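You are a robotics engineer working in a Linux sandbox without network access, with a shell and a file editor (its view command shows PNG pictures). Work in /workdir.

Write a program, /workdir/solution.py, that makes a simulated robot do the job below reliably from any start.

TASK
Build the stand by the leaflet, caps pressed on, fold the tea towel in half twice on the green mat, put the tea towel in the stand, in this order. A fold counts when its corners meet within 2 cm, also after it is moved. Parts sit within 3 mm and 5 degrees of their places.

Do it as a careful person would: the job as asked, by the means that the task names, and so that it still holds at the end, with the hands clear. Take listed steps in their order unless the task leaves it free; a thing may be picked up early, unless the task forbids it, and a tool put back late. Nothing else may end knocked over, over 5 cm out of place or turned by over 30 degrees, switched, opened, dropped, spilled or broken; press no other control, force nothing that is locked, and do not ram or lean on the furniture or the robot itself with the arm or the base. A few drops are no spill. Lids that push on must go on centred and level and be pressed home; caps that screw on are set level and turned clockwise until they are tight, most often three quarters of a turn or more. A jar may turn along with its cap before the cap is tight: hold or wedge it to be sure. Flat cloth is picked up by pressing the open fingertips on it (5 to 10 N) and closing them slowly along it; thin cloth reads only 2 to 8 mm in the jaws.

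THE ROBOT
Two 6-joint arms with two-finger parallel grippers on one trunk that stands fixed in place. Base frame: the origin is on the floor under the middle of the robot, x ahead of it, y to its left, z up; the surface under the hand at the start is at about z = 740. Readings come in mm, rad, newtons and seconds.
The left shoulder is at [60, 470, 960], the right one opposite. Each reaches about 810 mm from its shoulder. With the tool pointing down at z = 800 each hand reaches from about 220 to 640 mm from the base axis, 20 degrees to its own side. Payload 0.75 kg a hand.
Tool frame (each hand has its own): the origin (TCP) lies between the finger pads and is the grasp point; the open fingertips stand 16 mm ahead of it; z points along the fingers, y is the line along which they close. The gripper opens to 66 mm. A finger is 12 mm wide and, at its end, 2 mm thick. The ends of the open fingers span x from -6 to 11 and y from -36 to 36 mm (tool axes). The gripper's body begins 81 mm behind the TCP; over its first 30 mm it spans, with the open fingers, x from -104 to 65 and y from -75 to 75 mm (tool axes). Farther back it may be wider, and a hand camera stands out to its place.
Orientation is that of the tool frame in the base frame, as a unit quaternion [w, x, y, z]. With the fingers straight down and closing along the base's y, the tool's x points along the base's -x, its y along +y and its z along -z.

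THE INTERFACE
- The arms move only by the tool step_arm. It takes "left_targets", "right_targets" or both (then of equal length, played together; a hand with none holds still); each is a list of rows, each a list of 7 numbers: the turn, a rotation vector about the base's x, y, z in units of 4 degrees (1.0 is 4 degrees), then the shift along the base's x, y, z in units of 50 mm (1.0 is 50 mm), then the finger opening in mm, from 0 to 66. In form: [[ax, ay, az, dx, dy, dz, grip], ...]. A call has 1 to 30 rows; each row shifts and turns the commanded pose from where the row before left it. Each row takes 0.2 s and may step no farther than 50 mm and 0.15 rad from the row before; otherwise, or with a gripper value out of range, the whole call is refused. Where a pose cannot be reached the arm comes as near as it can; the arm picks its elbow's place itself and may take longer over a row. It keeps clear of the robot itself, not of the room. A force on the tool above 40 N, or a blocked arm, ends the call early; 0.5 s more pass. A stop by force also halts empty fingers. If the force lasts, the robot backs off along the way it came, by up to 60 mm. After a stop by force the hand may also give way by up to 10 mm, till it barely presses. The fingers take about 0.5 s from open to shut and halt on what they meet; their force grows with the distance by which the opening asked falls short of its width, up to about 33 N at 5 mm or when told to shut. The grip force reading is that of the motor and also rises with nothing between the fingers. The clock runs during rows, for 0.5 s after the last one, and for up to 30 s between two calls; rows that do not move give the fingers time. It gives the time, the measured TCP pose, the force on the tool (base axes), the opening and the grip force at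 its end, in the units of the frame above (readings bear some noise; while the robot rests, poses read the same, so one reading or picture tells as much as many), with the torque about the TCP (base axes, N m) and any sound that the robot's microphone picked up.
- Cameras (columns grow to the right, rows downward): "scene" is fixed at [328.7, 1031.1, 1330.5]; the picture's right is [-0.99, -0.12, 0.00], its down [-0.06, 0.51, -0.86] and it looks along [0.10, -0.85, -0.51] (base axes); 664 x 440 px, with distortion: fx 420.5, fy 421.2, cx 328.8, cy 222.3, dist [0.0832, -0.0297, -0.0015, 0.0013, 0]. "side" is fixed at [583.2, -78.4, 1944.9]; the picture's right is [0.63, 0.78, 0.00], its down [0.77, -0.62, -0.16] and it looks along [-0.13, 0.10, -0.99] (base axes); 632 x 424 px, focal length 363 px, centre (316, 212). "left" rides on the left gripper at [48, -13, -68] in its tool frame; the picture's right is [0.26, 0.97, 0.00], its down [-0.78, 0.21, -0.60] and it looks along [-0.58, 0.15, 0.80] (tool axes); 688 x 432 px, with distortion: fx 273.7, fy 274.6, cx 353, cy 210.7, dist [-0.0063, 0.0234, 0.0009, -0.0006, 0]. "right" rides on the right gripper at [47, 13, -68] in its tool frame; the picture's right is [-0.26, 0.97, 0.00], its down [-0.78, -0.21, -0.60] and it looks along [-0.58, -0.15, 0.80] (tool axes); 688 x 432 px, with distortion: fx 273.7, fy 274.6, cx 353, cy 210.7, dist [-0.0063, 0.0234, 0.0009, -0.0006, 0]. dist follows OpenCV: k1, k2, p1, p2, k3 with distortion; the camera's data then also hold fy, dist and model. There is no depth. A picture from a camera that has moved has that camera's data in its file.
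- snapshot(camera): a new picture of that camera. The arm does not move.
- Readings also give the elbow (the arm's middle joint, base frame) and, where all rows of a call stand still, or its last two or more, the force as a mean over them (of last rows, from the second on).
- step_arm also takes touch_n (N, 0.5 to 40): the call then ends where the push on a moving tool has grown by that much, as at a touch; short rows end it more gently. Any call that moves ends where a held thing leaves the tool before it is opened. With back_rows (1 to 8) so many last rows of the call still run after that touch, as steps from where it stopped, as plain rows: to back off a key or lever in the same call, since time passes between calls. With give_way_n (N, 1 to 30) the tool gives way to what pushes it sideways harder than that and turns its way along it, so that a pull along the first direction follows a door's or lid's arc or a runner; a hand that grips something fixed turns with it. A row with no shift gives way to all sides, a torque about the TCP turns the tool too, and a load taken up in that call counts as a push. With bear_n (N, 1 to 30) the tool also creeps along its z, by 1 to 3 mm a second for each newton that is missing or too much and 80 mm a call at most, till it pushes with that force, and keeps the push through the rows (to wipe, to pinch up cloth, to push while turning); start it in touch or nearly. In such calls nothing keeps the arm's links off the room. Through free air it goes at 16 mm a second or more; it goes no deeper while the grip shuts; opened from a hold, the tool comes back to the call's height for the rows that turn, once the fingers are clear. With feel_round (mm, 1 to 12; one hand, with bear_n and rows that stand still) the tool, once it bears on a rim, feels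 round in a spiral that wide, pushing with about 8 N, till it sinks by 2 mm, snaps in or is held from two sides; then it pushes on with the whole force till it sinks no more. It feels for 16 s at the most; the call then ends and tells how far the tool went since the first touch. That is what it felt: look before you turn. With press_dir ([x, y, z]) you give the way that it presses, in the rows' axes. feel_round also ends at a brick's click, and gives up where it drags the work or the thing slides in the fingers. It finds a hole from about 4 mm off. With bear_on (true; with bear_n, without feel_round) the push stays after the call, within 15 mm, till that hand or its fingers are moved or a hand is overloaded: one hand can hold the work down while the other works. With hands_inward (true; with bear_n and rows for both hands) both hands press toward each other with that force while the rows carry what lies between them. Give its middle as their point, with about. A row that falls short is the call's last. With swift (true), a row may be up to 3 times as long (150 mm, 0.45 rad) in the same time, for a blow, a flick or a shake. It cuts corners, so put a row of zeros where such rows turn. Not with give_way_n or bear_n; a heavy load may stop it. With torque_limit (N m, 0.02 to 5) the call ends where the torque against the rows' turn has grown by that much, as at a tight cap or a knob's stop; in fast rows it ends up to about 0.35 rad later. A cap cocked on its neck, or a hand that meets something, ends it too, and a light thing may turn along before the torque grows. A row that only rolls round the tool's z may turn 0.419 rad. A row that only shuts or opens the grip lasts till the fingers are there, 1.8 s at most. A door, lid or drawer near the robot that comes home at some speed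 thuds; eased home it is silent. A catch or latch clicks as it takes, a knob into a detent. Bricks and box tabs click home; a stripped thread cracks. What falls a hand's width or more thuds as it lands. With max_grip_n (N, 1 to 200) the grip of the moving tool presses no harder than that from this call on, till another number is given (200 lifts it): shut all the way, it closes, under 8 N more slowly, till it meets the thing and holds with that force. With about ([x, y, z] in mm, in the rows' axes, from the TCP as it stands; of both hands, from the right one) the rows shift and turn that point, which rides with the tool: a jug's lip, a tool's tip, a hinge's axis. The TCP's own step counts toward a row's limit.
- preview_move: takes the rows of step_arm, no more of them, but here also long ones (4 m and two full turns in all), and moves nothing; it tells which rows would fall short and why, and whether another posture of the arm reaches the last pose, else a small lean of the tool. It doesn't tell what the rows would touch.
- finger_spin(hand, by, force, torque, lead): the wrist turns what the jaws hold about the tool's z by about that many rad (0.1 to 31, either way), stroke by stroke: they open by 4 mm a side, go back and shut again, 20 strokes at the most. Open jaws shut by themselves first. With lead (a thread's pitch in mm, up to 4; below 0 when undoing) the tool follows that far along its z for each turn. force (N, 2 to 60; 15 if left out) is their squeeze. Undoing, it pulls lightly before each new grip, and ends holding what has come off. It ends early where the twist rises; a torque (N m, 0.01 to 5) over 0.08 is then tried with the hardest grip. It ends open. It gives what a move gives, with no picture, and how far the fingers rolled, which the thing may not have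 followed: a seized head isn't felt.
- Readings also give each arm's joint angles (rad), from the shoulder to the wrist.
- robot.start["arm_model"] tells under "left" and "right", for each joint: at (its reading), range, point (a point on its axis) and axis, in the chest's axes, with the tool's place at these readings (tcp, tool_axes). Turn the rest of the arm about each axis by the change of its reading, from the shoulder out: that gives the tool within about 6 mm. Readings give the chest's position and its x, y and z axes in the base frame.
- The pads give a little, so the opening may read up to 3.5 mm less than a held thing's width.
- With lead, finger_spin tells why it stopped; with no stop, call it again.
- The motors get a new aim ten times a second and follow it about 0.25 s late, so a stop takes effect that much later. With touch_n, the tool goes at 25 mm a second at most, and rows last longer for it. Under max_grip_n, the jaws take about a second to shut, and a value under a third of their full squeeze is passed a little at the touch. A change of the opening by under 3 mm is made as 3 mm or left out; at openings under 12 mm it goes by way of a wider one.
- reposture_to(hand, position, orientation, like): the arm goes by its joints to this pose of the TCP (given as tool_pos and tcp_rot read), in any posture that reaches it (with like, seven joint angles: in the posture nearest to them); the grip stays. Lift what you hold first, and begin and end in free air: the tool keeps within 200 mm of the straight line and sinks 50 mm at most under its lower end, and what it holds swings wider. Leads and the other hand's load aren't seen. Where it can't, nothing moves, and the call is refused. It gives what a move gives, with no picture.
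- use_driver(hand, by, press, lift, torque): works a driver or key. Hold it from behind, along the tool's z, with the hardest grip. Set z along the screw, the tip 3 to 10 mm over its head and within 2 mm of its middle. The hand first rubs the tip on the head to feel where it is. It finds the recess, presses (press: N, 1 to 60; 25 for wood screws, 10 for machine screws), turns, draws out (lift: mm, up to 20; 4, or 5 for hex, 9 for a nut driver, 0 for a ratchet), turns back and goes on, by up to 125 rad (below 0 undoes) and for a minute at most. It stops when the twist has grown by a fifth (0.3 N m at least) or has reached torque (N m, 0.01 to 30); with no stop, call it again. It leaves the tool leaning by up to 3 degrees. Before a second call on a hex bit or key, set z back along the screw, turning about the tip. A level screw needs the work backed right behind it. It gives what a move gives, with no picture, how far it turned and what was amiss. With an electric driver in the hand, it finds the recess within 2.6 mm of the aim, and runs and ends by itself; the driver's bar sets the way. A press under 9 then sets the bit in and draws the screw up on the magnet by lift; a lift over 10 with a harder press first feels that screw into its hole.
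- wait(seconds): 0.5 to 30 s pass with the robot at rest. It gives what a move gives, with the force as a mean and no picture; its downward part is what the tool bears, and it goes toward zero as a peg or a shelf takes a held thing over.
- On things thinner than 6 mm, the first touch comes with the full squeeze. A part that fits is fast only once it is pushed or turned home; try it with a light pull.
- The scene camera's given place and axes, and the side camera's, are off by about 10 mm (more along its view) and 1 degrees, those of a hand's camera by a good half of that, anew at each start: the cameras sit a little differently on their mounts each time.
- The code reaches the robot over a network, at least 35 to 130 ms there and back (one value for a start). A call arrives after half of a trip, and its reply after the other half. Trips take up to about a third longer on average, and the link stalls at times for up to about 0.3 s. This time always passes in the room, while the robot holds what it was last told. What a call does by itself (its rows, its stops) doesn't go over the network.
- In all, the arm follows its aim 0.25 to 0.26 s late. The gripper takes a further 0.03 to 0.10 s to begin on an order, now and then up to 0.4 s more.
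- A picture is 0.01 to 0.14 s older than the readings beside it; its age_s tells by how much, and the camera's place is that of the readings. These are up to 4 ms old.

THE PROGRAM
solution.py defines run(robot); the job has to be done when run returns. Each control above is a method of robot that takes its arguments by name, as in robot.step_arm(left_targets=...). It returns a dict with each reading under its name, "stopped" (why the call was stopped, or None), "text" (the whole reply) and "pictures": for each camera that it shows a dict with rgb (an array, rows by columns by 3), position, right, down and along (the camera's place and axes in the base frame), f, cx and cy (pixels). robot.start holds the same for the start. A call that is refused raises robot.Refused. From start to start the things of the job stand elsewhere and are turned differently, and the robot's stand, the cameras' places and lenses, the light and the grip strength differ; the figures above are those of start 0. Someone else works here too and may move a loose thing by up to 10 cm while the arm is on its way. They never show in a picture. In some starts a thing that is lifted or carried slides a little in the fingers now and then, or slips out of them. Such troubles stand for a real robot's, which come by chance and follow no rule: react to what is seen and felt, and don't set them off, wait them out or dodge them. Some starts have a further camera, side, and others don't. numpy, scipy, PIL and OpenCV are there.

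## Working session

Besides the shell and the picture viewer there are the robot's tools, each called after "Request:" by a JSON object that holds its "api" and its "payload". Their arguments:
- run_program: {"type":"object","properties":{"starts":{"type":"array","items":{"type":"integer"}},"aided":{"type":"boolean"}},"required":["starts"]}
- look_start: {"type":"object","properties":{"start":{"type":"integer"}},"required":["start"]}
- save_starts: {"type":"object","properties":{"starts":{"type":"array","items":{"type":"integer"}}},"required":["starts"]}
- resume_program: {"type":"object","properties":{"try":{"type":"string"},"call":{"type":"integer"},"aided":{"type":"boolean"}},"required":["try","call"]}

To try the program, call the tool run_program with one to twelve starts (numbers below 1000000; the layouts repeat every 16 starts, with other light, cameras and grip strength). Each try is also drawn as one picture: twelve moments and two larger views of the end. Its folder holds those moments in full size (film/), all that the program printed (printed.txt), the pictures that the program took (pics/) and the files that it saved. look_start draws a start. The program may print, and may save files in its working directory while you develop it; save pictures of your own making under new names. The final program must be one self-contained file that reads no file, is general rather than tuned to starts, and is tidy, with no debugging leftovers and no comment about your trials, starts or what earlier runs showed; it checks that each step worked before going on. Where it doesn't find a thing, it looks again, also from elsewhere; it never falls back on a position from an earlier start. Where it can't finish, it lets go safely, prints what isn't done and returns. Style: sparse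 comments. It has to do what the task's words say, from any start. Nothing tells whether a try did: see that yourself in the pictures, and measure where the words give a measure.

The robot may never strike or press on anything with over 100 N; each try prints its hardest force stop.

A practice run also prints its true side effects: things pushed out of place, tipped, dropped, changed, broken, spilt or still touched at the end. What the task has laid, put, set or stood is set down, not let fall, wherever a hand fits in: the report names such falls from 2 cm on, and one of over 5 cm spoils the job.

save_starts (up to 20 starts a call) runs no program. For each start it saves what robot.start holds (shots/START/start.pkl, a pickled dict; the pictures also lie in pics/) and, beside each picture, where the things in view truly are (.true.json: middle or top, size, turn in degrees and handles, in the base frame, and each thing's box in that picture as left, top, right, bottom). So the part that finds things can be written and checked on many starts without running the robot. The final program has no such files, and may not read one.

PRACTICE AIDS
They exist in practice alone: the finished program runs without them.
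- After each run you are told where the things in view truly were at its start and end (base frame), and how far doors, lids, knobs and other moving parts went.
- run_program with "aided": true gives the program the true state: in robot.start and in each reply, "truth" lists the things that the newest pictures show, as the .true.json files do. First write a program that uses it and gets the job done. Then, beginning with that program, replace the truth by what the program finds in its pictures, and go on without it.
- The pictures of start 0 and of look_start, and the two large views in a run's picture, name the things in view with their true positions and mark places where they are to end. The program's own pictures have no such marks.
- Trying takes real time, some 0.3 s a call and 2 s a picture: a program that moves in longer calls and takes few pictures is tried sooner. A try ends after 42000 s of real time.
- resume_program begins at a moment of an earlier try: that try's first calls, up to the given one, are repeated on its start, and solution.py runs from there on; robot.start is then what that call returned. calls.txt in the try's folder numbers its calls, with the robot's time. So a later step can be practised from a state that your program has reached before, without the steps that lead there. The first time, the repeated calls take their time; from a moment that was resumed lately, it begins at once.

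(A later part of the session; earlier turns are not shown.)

```bash
cd /workdir && cat > /tmp/p1.py <<'EOF'
exec(open('dev/ed.py').read())
sub('src/g_build.py',("slat[2] > 0.7]", "slat[2] > max(0.7, 0.8 * self.slats[0][2])]"))
EOF
python3 /tmp/p1.py; cat dev/t86.py; grep -n -E "CAP|cap |TROUBLE|STOP|SOUND" runs/135_start202/log.txt | cut -c1-170 | head -50
```

```text
from lib import *
ims=[];lab=[]
for s in shots('135_start202','cap'):
    if s.n<636: continue
    caps=[t for t in s.truth if t['name']=='dowel cap' and t['centre'][2]<790]
    if not caps: continue
    u=s.project(np.array(caps[0]['centre'])).round().astype(int)
    ims.append(cv2.getRectSubPix(s.rgb,(80,80),tuple(map(float,u)))); lab.append(f'{s.n}{s.arm.name[0]}'); 
    if len(ims)%2: print(s.n,{k:v for k,v in caps[0].items() if k not in ('box','name','size')})
ims=[cv2.resize(i,None,fx=2,fy=2,interpolation=cv2.INTER_CUBIC) for i in ims][:16]
for r,n in (('135_start205',637),('135_start205',644)):
    s=[s for s in shots(r,'survey') if s.n==n][0]
    ims.append(ortho(s,(290,0),160,2,750)); lab.append(r[-3:]+' '+str(n))
    print([ (t['centre'],t['yaw']) for t in s.truth if 'slat' in t['name'] and abs(t['centre'][1])<100])
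grid(ims,cols=8,labels=lab[:len(ims)-2]+lab[-2:])
331:   shot 571 left cap t 1027.5 [494.89 264.41 844.42]
332:   shot 574 left cap t 1031.3 [454.81 308.76 865.96]
333:   cap [481.67 271.94 758.8 ] 0.84 [0.82 0.81 0.81 0.78 0.83 0.83 0.77]
334:CAP [481.67 271.94 758.8 ] [0. 0. 1.] 0.84
335:TAKE cap 22.4 [-1.08  0.99 11.19] [-0.  0.]
336:   shot 587 right cap t 1057.2 [286.67   5.35 835.13]
337:   shot 590 right cap t 1061.5 [284.18 -51.35 862.44]
338:   cap [279.85  -4.12 750.1 ] 0.93 [0.9  0.83 0.86 0.86 0.86 0.86 0.86]
339:CAP [279.85  -4.12 750.1 ] [0. 0. 1.] 0.93
340:TAKE cap 22.4 [-1.95 -1.52 10.86] [-0.  0.]
350:CAPSUNK 17.8 [-1.64 -4.39 -6.51] 22.4 None
351:   shot 613 right cap t 1112.1 [ 324.8  -513.29  892.87]
352:   shot 615 right cap t 1113.9 [ 338.99 -523.21  843.31]
353:   shot 618 right cap t 1117.7 [ 282.16 -530.37  862.8 ]
354:   cap [ 314.64 -514.67  807.85] 0.85 [0.82 0.74 0.78 0.78 0.77 0.77 0.77]
355:CAP [ 314.64 -514.67  807.85] [0. 0. 1.] 0.85
356:CAPPED [ 0.96 -4.9   1.5 ] 0.85
362:   SOUND 627 heard: snap
368:CHECKPOINT cap 1 635 t 1141.6
369:   shot 638 left cap t 1146.0 [652.92 334.48 843.48]
370:   shot 641 left cap t 1149.8 [619.92 365.91 863.96]
371:   cap [656.25 335.82 748.75] 0.92 [0.9  0.86 0.86 0.86 0.88 0.88 0.87]
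372:CAP [656.25 335.82 748.75] [0. 0. 1.] 0.92
375:TAKE cap 22.4 [-1.11 -1.55 10.1 ] [-6.  0.]
376:   shot 656 right cap t 1178.3 [287.48   4.92 833.99]
377:   shot 659 right cap t 1182.5 [274.63 -31.21 862.29]
378:   cap [270.26  18.13 747.4 ] 0.78 [0.77 0.85 0.85 0.82 0.82 0.82 0.79]
379:CAP [269.76  17.18 751.35] [0.91 0.41 0.07] 0.85
382:TAKE cap 26.9 [-2.55  1.46 11.75] [-0.  0.]
383:TROUBLE 668 the right hand missed a cap | add_cap set_cap take_upright_cap take_cap
385:   shot 675 right cap t 1204.9 [ 315.52 -309.85  891.4 ]
386:   shot 677 right cap t 1207.4 [ 427.81 -184.19  842.92]
401:   shot 708 left cap t 1255.0 [272.79   1.46 843.5 ]
402:   shot 712 left cap t 1260.0 [273.03  60.89 864.77]
403:   cap [269.76  14.03 751.45] 0.83 [0.84 0.86 0.89 0.89 0.89 0.89 0.89]
404:CAP [270.01  12.93 751.55] [-0.96 -0.26  0.07] 0.89
405:   STOP out of reach ["left hand out of reach, approached as far as the arm can: row 15 (row 15: the arm would meet the robot's body; short by 21.0 mm and 0.017 rad)"
406:TROUBLE 715 a move was stopped: out of reach | add_cap set_cap pass_cap turn_cap take_cap grasp travel move move_together
408:   shot 720 right cap t 1275.6 [ 316.15 -309.91  892.12]
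409:   shot 723 right cap t 1279.1 [ 426.1  -182.78  842.83]
424:   shot 754 left cap t 1326.6 [273.58   1.16 843.6 ]
425:   shot 758 left cap t 1331.3 [272.94  59.78 866.48]
426:   cap [270.04  13.49 750.55] 0.85 [0.86 0.85 0.89 0.89 0.88 0.9  0.9 ]
427:CAP [270.54  12.49 750.3 ] [ 0.38 -0.92  0.07] 0.9
428:TAKE cap 22.4 [ 2.26  2.06 15.63] [21.01  0.46]
429:   shot 773 left cap t 1355.3 [285.86 -18.55 840.84]
430:   shot 776 left cap t 1359.5 [284.44  53.42 864.89]
431:   cap [282.46   6.95 749.05] 0.75 [0.76 0.76 0.71 0.72 0.78 0.78 0.72]
432:CAP [282.21   7.05 753.55] [-0.99 -0.13  0.07] 0.78
433:   shot 779 left cap t 1364.0 [286.08  -5.47 843.62]
```

```bash
cd /workdir/dev && cat > t95.py <<'EOF'
from lib import *
import re as _re, os
ims=[];lab=[]
for r in sys.argv[1:]:
    L=open(rundir(r)+'/log.txt').read().split('\n'); S={s.n:s for s in shots(r,'cap')}
    for i,l in enumerate(L):
        if l.startswith('CAP ['):
            v=[float(x) for x in _re.findall(r'-?\d+\.?\d*',l)]
            if v[5]>0.9: continue
            for m in L[i-3:i-1]:
                s=S[int(m.split()[1])]; u=s.project(np.array(v[:3]))
                ims.append(cv2.resize(cv2.getRectSubPix(s.rgb,(64,64),tuple(map(float,u))),None,fx=2,fy=2,interpolation=cv2.INTER_CUBIC)); lab.append(f'{r[-3:]} {s.n}')
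print(len(ims))
grid(ims[:50],cols=10,labels=lab[:50])
EOF
grep -l -E "^CAP \[.*0\.07\]" ../runs/1[23]*/log.txt | cut -d/ -f3 | tr '\n' ' '; python3 t95.py $(grep -l -E "^CAP \[.*0\.07\]" ../runs/1[23]*/log.txt | cut -d/ -f3)
```

```text
122_start150 122_start158 127_start166 127_start167 127_start173 133_start182 135_start198 135_start202 42
```

View /workdir/view/a.png

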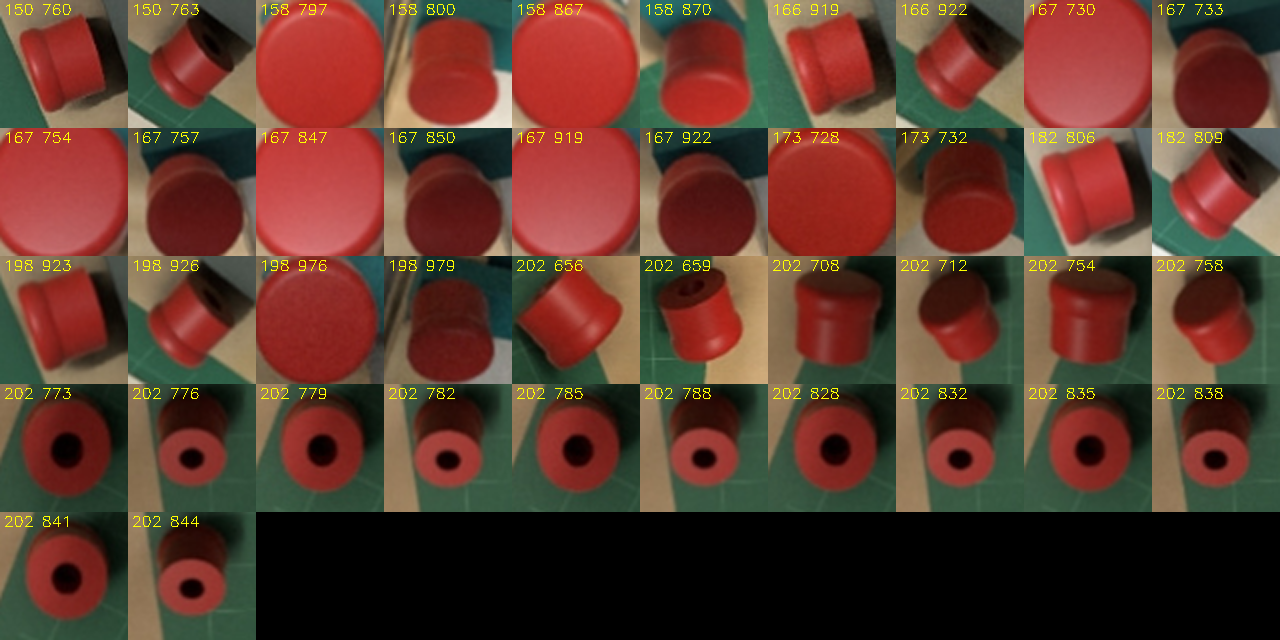

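```bash
cd /workdir && cat > /tmp/p1.py <<'EOF'
exec(open('dev/ed.py').read())
between('src/e_find.py', "def cap_pose(", "def find_mat(", '''def hole_seen(shots, face):
    """How much darker the middle of a cap's face, whose z points out of it, looks than the rest, in the best view of it."""
    slant, shot = max(((unit(apply(inverse(face), shot.camera[:3, 3]))[2], shot) for shot in shots), key=lambda pair: pair[0])
    middle, rest = (lookup(shot.smooth[..., 0], shot.project(apply(face, discs((0, radius))))) for radius in (2, 7.5))
    return max(1 - np.percentile(middle, 25) / (np.median(rest) + 1), 0) * (slant > 0.25)


def cap_pose(shots, spot):
    """The pose of the cap at spot, upright, on its side or on its head, and how well it fits."""
    def merit(option):
        pose, overlap = option
        foot, head = (hole_seen(shots, pose @ frame(axes=rx(turn)) @ frame(CAP_HEIGHT / 2 * UP)) for turn in (np.pi, 0))
        return overlap + 0.1 * (foot - head) + 0.015 * (pose[2, 2] > 0.9)

    blobs = [solid_red(red_near(shot, spot, 26), shot.lens[0, 0] / norm(spot - shot.camera[:3, 3])) for shot in shots]
    upright = match(CAP, frame(spot), shots, blobs, [3, 3, 3, 0])
    options = [match(CAP, frame(upright[0][:3, 3], axes), shots, blobs, [1, 1, 1, turn])
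               for axes, turn in [(rx(np.pi), 0)] + [(rz(rad(turn)) @ ry(rad(86)), 15) for turn in range(0, 360, 60)]]
    say('   cap', np.array([option[1] for option in [upright] + options]), np.array([merit(option) for option in [upright] + options]))  #dev
    return max(upright, *options, key=merit)


''')
sub('src/e_find.py', ("""    return (shot.colours == RED) & (shot.cover([discs((-reach, reach), (reach, reach))], frame(centre)) > 0)
""", """    red, green, _ = shot.tinted()
    return (red > 1.55 * green + 4) & (shot.clear * shot.cover([discs((-reach, reach), (reach, reach))], frame(centre)) > 0)
"""))
EOF
python3 /tmp/p1.py; cd dev; cat > t96.py <<'EOF'
from lib import *
import re as _re, os
from multiprocessing import Pool
sol.say=lambda *a: None
def one(r):
    out=[]
    L=open(rundir(r)+'/log.txt').read().split('\n'); S={s.n:s for s in shots(r,'cap')}
    for i,l in enumerate(L):
        if l.startswith('CAP ['):
            v=[float(x) for x in _re.findall(r'-?\d+\.?\d*',l)]
            Q=[S[int(m.split()[1])] for m in L[i-3:i-1]]
            pose,ov=cap_pose(Q,np.array(v[:3]))
            out.append((r,Q[0].n,np.array(v),pose,ov))
    return out
R=[os.path.basename(d) for a in sys.argv[1:] for d in glob.glob('/workdir/runs/'+a+'*')]
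with Pool(6) as p: O=sum(p.map(one,R),[])
up=[(v[6],ov) for r,n,v,pose,ov in O if v[5]>0.9 and pose[2,2]>0.9]
print(len(up),'upright: old',np.percentile([u[0] for u in up],[0,10,50]),'new',np.percentile([u[1] for u in up],[0,10,50]))
for r,n,v,pose,ov in O:
    if v[5]<0.9 or pose[2,2]<0.9: print(r,n,v[2],v[3:],'->',pose[:3,2],round(ov,2))
EOF
nproc; time python3 t96.py 127_start16[67] 127_start173 133_start182 134 135
```

```text
2
93 upright: old [0.73 0.84 0.93] new [0.91 0.94 0.96]
127_start166 919 751.0 [-0.1  -0.99  0.07  0.82] -> [-0.08 -0.99  0.07] 0.88
127_start167 730 806.5 [ 0.   -0.   -1.    0.75] -> [0. 0. 1.] 0.91
127_start167 754 807.25 [-0.17  0.98  0.07  0.73] -> [0. 0. 1.] 0.91
127_start167 847 807.4 [ 0.   -0.   -1.    0.74] -> [0. 0. 1.] 0.92
127_start167 919 807.4 [-0.17  0.98  0.07  0.74] -> [0. 0. 1.] 0.91
127_start173 728 800.95 [-0.59  0.81  0.07  0.83] -> [0. 0. 1.] 0.97
133_start182 806 751.0 [-0.13 -0.99  0.07  0.83] -> [-0.07 -1.    0.07] 0.87
135_start198 923 749.75 [-0.13 -0.99  0.07  0.82] -> [-0.13 -0.99  0.07] 0.86
135_start198 976 797.4 [-0.49  0.87  0.07  0.84] -> [0. 0. 1.] 0.96
135_start202 656 751.35 [0.91 0.41 0.07 0.85] -> [-0.38  0.92  0.07] 0.89
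135_start202 708 751.55 [-0.96 -0.26  0.07  0.89] -> [ 0.38 -0.92  0.07] 0.91
135_start202 754 750.3 [ 0.38 -0.92  0.07  0.9 ] -> [ 0.23 -0.97  0.07] 0.91
135_start202 773 753.55 [-0.99 -0.13  0.07  0.78] -> [ 0. -0. -1.] 0.91
135_start202 779 752.5 [-0.99 -0.13  0.07  0.79] -> [ 0. -0. -1.] 0.92
135_start202 785 752.9 [-0.98 -0.19  0.07  0.8 ] -> [ 0. -0. -1.] 0.94
135_start202 828 752.65 [-0.99 -0.16  0.07  0.79] -> [ 0. -0. -1.] 0.9
135_start202 835 753.0 [-0.99 -0.13  0.07  0.78] -> [ 0. -0. -1.] 0.9
135_start202 841 751.5 [-0.99 -0.13  0.07  0.79] -> [ 0. -0. -1.] 0.93
real	0m27.904s
user	0m51.147s
sys	0m2.460s
```

```bash
cd /workdir && cat > /tmp/p1.py <<'EOF'
exec(open('dev/ed.py').read())
sub('src/e_find.py', ("""    return max(1 - np.percentile(middle, 25) / (np.median(rest) + 1), 0) * (slant > 0.25)
""", """    return np.clip(0.85 - np.percentile(middle, 25) / (np.median(rest) + 1), -0.15, 0.15) * (slant > 0.3)
"""), ("0.1 * (foot - head)", "0.15 * (foot - head)"),
("""How much darker the middle of a cap's face, whose z points out of it, looks than the rest, in the best view of it.""", """Above zero if a cap's face, whose z points out of it, shows a dark middle, and below zero if it shows none."""))
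EOF
python3 /tmp/p1.py; cd dev; sed -i 's/^sol.say=lambda \*a: None/LAST=[]\nsol.say=lambda *a: LAST.append(a)/; s/out.append((r,Q\[0\].n,np.array(v),pose,ov))/out.append((r,(Q[0].n,LAST[-1][2]-LAST[-1][1]),np.array(v),pose,ov))/' t96.py; python3 t96.py 122_start150 127_start166 133_start182 135_start198 135_start202 | cut -c1-170
```

```text
28 upright: old [0.83 0.84 0.92] new [0.91 0.93 0.96]
122_start150 (760, array([ 0.04, -0.02, -0.01, -0.02, -0.02,  0.  ,  0.02,  0.02])) 750.6 [-0.1  -0.99  0.07  0.8 ] -> [-0.1  -0.99  0.07] 0.87
127_start166 (919, array([ 0.04, -0.02, -0.02, -0.02, -0.02,  0.02,  0.02,  0.02])) 751.0 [-0.1  -0.99  0.07  0.82] -> [-0.08 -0.99  0.07] 0.88
133_start182 (806, array([ 0.03, -0.02, -0.01, -0.02, -0.02,  0.  ,  0.02,  0.02])) 751.0 [-0.13 -0.99  0.07  0.83] -> [-0.07 -1.    0.07] 0.87
135_start198 (923, array([ 0.04, -0.02, -0.  , -0.02, -0.02,  0.01,  0.02,  0.02])) 749.75 [-0.13 -0.99  0.07  0.82] -> [-0.13 -0.99  0.07] 0.86
135_start198 (976, array([ 0.03, -0.02, -0.01, -0.01, -0.  ,  0.02,  0.02,  0.  ])) 797.4 [-0.49  0.87  0.07  0.84] -> [0. 0. 1.] 0.96
135_start202 (656, array([ 0.04, -0.02,  0.  ,  0.  ,  0.02,  0.  ,  0.  , -0.02])) 751.35 [0.91 0.41 0.07 0.85] -> [-0.38  0.92  0.07] 0.89
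135_start202 (708, array([ 0.04, -0.02, -0.  ,  0.02,  0.02, -0.  , -0.02, -0.02])) 751.55 [-0.96 -0.26  0.07  0.89] -> [-0.38  0.92  0.07] 0.91
135_start202 (754, array([ 0.03, -0.02,  0.  ,  0.01,  0.01,  0.  ,  0.  , -0.02])) 750.3 [ 0.38 -0.92  0.07  0.9 ] -> [-0.38  0.92  0.07] 0.92
135_start202 (773, array([-0.01,  0.02,  0.  , -0.01, -0.01, -0.  ,  0.  ,  0.  ])) 753.55 [-0.99 -0.13  0.07  0.78] -> [ 0. -0. -1.] 0.91
135_start202 (779, array([-0.01,  0.02, -0.  , -0.01, -0.01,  0.  ,  0.  ,  0.  ])) 752.5 [-0.99 -0.13  0.07  0.79] -> [ 0. -0. -1.] 0.92
135_start202 (785, array([-0.01,  0.02,  0.  , -0.01, -0.01, -0.  ,  0.  ,  0.  ])) 752.9 [-0.98 -0.19  0.07  0.8 ] -> [ 0. -0. -1.] 0.94
135_start202 (828, array([-0.01,  0.02,  0.  , -0.01, -0.01,  0.  ,  0.  ,  0.  ])) 752.65 [-0.99 -0.16  0.07  0.79] -> [ 0. -0. -1.] 0.9
135_start202 (835, array([-0.01,  0.02, -0.  , -0.01, -0.01,  0.  , -0.  , -0.  ])) 753.0 [-0.99 -0.13  0.07  0.78] -> [ 0. -0. -1.] 0.9
135_start202 (841, array([-0.01,  0.02, -0.  , -0.01, -0.01,  0.  ,  0.01,  0.01])) 751.5 [-0.99 -0.13  0.07  0.79] -> [ 0. -0. -1.] 0.93
```

```bash
cd /workdir && cat > /tmp/p1.py <<'EOF'
exec(open('dev/ed.py').read())
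sub('src/g_build.py',
("""            for distance, tilt in ((230, 35), (260, 20)) if bar.tipped else ((190, 9), (250, 20)):
                shots.append(self.look(arm, centre, handy(arm, centre, bearing(guess[:, 1])), distance, tilt=tilt, tag='bar'))
""", """            for view in ((230, 9, 35), (260, 9, 28)) if bar.tipped else ((190, 9, 9), (250, 9, 20), (330, 22, 15)):
                shots.append(self.look(arm, centre, handy(arm, centre, bearing(guess[:, 1])), *view, tag='bar'))
"""),
("""        grip = tool_pose(centre, handy(arm, centre, heading), -way * rad(33))
""", """        roomy = centre[0] + 140 * np.cos(heading) > 240
        grip = tool_pose(centre, handy(arm, centre, heading), -way * rad(33) * roomy)
"""),
("""        for _ in range(4):
            pose, _ = self.measure_cap(arm, spot)
            if pose[2, 2] > 0.9:
                break
            spot = self.turn_cap(arm, pose)
        else:
            raise Trouble('a cap does not stand upright')
""", """        pose = self.upright_cap(arm, spot)
"""),
("""    def pass_cap(self):
""", """    def upright_cap(self, arm, spot):
        for _ in range(7):
            pose, _ = self.measure_cap(arm, spot)
            if pose[2, 2] > 0.9:
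                return pose
            spot = self.turn_cap(arm, pose)
        raise Trouble('a cap does not stand upright')

    def pass_cap(self):
"""),
("self.measure_cap(arm, self.pass_cap())[0])", "self.upright_cap(arm, self.pass_cap()))"),
("if overlap < 0.8 and self.snaps", "if overlap < 0.86 and self.snaps"))
sub('src/i_run.py', ("for self.troubled in (False, True, True, True):", "for self.troubled in [False] + 5 * [True]:"))
sub('src/h_towel.py', ("hem2=57", "hem2=52"), ("np.linspace(16 + travel, 16, 9)", "np.linspace(10 + travel, 10, 9)"), ("short + 5, P['rub'][4]", "short + 3, P['rub'][4]"))
EOF
python3 /tmp/p1.py; cd dev; ./lg.sh "FAR edge|laid1" 135_start19[5789] 135_start207 135_start210 134 | cut -c1-170 | grep -v STOP
```

```text
== 135_start195
FAR edge [ 429.97  242.55  416.63 -160.58] [np.True_, np.True_] lower [-2.03  2.55 -0.37 -0.58]
FAR edge [ 434.42  243.37  416.34 -158.04] [np.True_, np.True_] lower [-2.58  3.37  0.34 -1.04]
PEEK 886 laid1 [[443,243,741],[414,-156,741],[425,-153,742],[446,239,743]] gaps [3,-4,2] [11,3,1]
== 135_start197
FAR edge [ 432.66  118.58  442.78 -285.76] [np.True_, np.True_] lower [-4.34  7.58  3.78  3.24]
FAR edge [ 434.21  118.28  441.29 -282.26] [np.True_, np.True_] lower [-4.79  6.28  3.29  3.74]
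PEEK 839 laid1 [[445,120,741],[437,-281,741],[449,-277,742],[451,115,741]] gaps [6,-5,0] [12,4,1]
== 135_start198
FAR edge [ 412.28  254.69  414.71 -146.62] [np.True_, np.True_] lower [-0.72 -3.31 -0.29 -4.62]
FAR edge [ 413.74  255.32  412.23 -147.2 ] [np.True_, np.True_] lower [-0.26 -3.68 -1.77 -8.2 ]
PEEK 1125 laid1 [[417,263,741],[413,-138,741],[418,-138,742],[421,256,743]] gaps [4,-7,2] [5,0,1]
== 135_start199
FAR edge [ 432.36  116.17  451.   -274.96] [np.True_, np.False_] lower [-3.64 -3.83 36.    3.04]
FAR edge [ 433.85  113.67  412.31 -277.25] [np.True_, np.True_] lower [-2.15 -6.33 -2.69  1.75]
PEEK 1032 laid1 [[436,122,741],[417,-278,741],[411,-277,743],[444,117,742]] gaps [8,-5,1] [-6,1,2]
== 135_start207
FAR edge [ 453.44  222.9   434.42 -178.77] [np.True_, np.True_] lower [ 0.44 -0.1   3.42 -1.77]
FAR edge [ 454.92  223.44  433.95 -178.24] [np.True_, np.True_] lower [-0.08  0.44  3.95 -2.24]
PEEK 800 laid1 [[464,225,741],[428,-175,741],[437,-175,742],[462,218,743]] gaps [-2,-7,2] [9,0,1]
== 135_start210
FAR edge [ 443.99  152.1   442.77 -251.01] [np.True_, np.True_] lower [ 4.99  1.1   1.77 -3.01]
FAR edge [ 446.46  152.72  441.36 -249.43] [np.True_, np.True_] lower [ 6.46  0.72  1.36 -2.43]
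PEEK 1023 laid1 [[447,154,741],[439,-246,741],[451,-237,743],[454,153,741]] gaps [7,-1,0] [12,9,2]
== 134_start192
FAR edge [ 449.21  215.8   439.73 -181.86] [np.True_, np.True_] lower [ 3.21 -3.2   2.73 -1.86]
FAR edge [ 452.7   216.4   438.34 -180.25] [np.True_, np.True_] lower [ 4.7  -3.6   2.34 -2.25]
PEEK 829 laid1 [[455,223,741],[433,-178,741],[447,-173,743],[456,220,742]] gaps [1,-3,1] [14,5,2]
== 134_start193
FAR edge [ 409.72  144.42  412.5  -255.5 ] [np.True_, np.True_] lower [ 0.72 -1.58 -2.5  -3.5 ]
FAR edge [ 410.26  143.97  411.98 -255.98] [np.True_, np.True_] lower [ 1.26 -2.03 -3.02 -3.98]
PEEK 959 laid1 [[412,151,741],[412,-250,741],[419,-246,742],[415,146,743]] gaps [3,-5,2] [7,4,1]
== 134_start194
FAR edge [ 448.23  153.76  443.95 -250.04] [np.True_, np.True_] lower [ 4.23  0.76 -0.05 -3.04]
FAR edge [ 449.69  154.36  443.61 -247.52] [np.True_, np.True_] lower [ 4.69  0.36  0.61 -2.52]
PEEK 779 laid1 [[452,156,741],[442,-244,741],[455,-236,743],[456,155,742]] gaps [4,-1,1] [13,8,2]
== 134_start196
FAR edge [ 438.03  238.    416.63 -164.07] [np.True_, np.True_] lower [ 3.03 -3.    1.63 -5.07]
FAR edge [ 447.52  238.74  412.49 -161.  ] [np.True_, np.True_] lower [ 3.52 -3.26  1.49 -7.  ]
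PEEK 737 laid1 [[454,247,741],[407,-152,741],[415,-155,742],[454,238,743]] gaps [0,-9,2] [8,-3,1]
```

```bash
cd /workdir/dev; cat t80.py | head -30; python3 t80.py 134 135
```

```text
# layers L2 L3 L4 relative to L1 in the towel's own axes (s = open side, e = open end) through the stow: RUNS
import re,sys,glob,numpy as np
rows=[]
for r in sys.argv[1:]:
  for d in sorted(glob.glob(f'/workdir/runs/{r}*')):
    L=open(d+'/log.txt').read().split('\n')
    def ang(tag,k=0):
        P=[l for l in L if l.startswith(tag+' [')]
        return np.radians(float(P[k].split(']')[1].split()[0])) if P else None
    def pk(tag,k):
        P=[l for l in L if re.match(rf'PEEK \d+ {tag} ',l)]
        return np.array(eval(P[k].split()[3]),float) if P else None
    out=d.split('/')[-1][9:]; row=[]
    for name,c,a in (('jog',pk('jogged',-1),ang('FOLDED')),('steer',pk('steered',0),ang('CLOSED')),('in',pk('stowed',0),ang('INSIDE')),('slid',pk('tidy',-2),ang('INSIDE',-2)),('rej',pk('tidy',-1),ang('INSIDE',-1))):
        if c is None or a is None: continue
        q=c[[0,3,2,1]]; w=max(np.linalg.norm(a-b) for a in c for b in c); q=(q-q[0])[1:]
        s=q[:,0]*np.cos(a)+q[:,1]*np.sin(a); e=-q[:,0]*np.sin(a)+q[:,1]*np.cos(a)
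        f=lambda v:' '.join(f'{x:3.0f}' for x in v)
        out+=f" |{name} {np.degrees(a):3.0f} s {f(s)} e {f(e)} w {w:2.0f}"; row.append(np.r_[s,e])
    if row: print(out)
    if len(row)==5: rows.append(row)
np.set_printoptions(precision=1,suppress=True)
if rows: print(np.c_[np.median(rows,0),np.r_[np.zeros((1,6)),np.median(np.diff(rows,axis=1),0)]])
192 |jog   4 s  -1 -10 -19 e  -2   5  -1 w 23 |steer  40 s  -1 -12 -18 e  -2   6  -3 w 23 |in  72 s  -7 -10 -16 e -15  -3 -13 w 24 |slid  78 s  -7  -9 -15 e -14  -2  -7 w 20 |rej  80 s  -7  -9 -14 e -14  -3  -8 w 19
193 |jog   8 s  -1  -1  -7 e   4  10   3 w 14 |steer  36 s  -1  -3  -6 e   1   6  -3 w 14 |in  78 s -11  -9 -11 e -12  -5 -17 w 24 |slid  80 s -11  -9 -12 e -10  -3  -9 w 21 |rej  90 s -11  -8 -10 e -11  -4 -12 w 22
194 |jog   4 s   3 -11 -18 e  -2   2  -7 w 26 |steer  36 s   2 -13 -15 e  -1   1 -12 w 26 |in  70 s  -2 -13 -15 e  -6  -4 -19 w 31 |slid  76 s  -2 -11 -16 e  -6  -2 -12 w 26 |rej  88 s  -3 -11 -17 e  -6  -2 -14 w 27
196 |jog   4 s  -2 -10 -18 e  -4   9  -2 w 20 |steer  36 s  -3 -12 -18 e  -5   6  -6 w 20 |in  76 s  -8  -6 -11 e -12  -0 -15 w 21 |slid  76 s  -7  -3 -10 e -13  -1  -5 w 15 |rej  82 s  -7  -4 -10 e -13  -1  -5 w 15
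195 |jog  -2 s   3   8  -6 e  -5   0  -4 w 16 |steer  36 s   2   7  -4 e  -7  -1  -8 w 14 |in  80 s  -7  -3  -9 e -14  -9 -23 w 27 |slid  86 s  -6  -2  -7 e -14  -9 -24 w 27 |rej  86 s  -5  -2  -6 e  -9  -4  -7 w 14
197 |jog   8 s   4   9  -1 e   0  -1  -7 w 14 |steer  40 s   3   8  -0 e  -1  -3 -13 w 18 |in  66 s  -4  -0  -4 e -11 -14 -29 w 33 |slid  88 s  -5  -2  -5 e -10 -14 -28 w 33 |rej  92 s  -1   2  -1 e  -7  -8 -15 w 20
198 |jog  14 s  11  17  15 e  -1  -3 -23 w 32 |steer  48 s  11  15  14 e  -1  -4 -24 w 32 |in  96 s   1   1  -1 e -12 -14 -36 w 39 |slid 102 s   0   1   2 e -12 -15 -36 w 40 |rej 112 s  -6  -6  -6 e  -9  -9 -32 w 37
199 |jog   2 s   6  31   6 e  -3 -17 -25 w 36 |steer  50 s   6  33   8 e  -3 -16 -26 w 36 |in  96 s   0  17 -11 e  -5 -28 -33 w 36 |slid 112 s   0  17 -10 e  -4 -27 -34 w 37 |rej 112 s  -3  17 -12 e  -2 -19 -24 w 30
207 |jog   0 s  -2   0  -6 e  -7   1  -2 w 13 |steer  41 s  -0   1  -5 e  -9   1  -6 w 14 |in  62 s  -5  -3 -10 e -13  -9 -24 w 28 |slid  66 s  -5  -3  -9 e -13  -8 -22 w 27 |rej  64 s  -5  -2  -9 e  -9  -2  -4 w 16
210 |jog   2 s  10  14   1 e   1  -1  -5 w 15 |steer  41 s   9  14   1 e  -0  -3  -8 w 14 |in  60 s   2   8  -3 e  -5  -4 -11 w 13 |slid  90 s   2   8  -4 e  -5  -5 -10 w 13 |rej  92 s   1   7  -5 e  -3  -2  -5 w 12
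[[  3.    4.   -5.9  -2.1   0.6  -4.6   0.    0.    0.    0.    0.    0. ]
 [  2.    3.6  -4.5  -1.7  -0.2  -8.1  -0.5  -1.3   0.8  -1.1  -1.   -3.9]
 [ -4.6  -3.  -10.3 -11.8  -6.8 -21.2  -6.4  -5.7  -4.5  -7.3  -9.3 -11.2]
 [ -4.9  -2.6  -9.4 -11.3  -6.5 -17.3   0.1   0.4   0.3   0.2   0.4   1. ]
 [ -5.   -3.1  -9.5  -9.1  -3.3  -9.8   0.1   0.2  -0.3   2.2   3.9   4.7]]
```

```bash
cd /workdir && cat > /tmp/p1.py <<'EOF'
exec(open('dev/ed.py').read())
sub('src/h_towel.py', ("apply(edge, [[0, TOWEL[1], 0], [0, -TOWEL[1], 0]]), [False, False]", "apply(edge, [[-26, TOWEL[1], 0], [-26, -TOWEL[1], 0]]), [False, False]"),
("(0 if seen[k] else 6) * edge[:3, 0]", "(0 if seen[k] else 4 * look) * edge[:3, 0]"),
("14 if seen[k] else 40, 6)", "14 if seen[k] else 45, 6)"))
EOF
python3 /tmp/p1.py; python3 dev/build.py dev/devtools.py dev/e50.py
```

```text
(no output)
```

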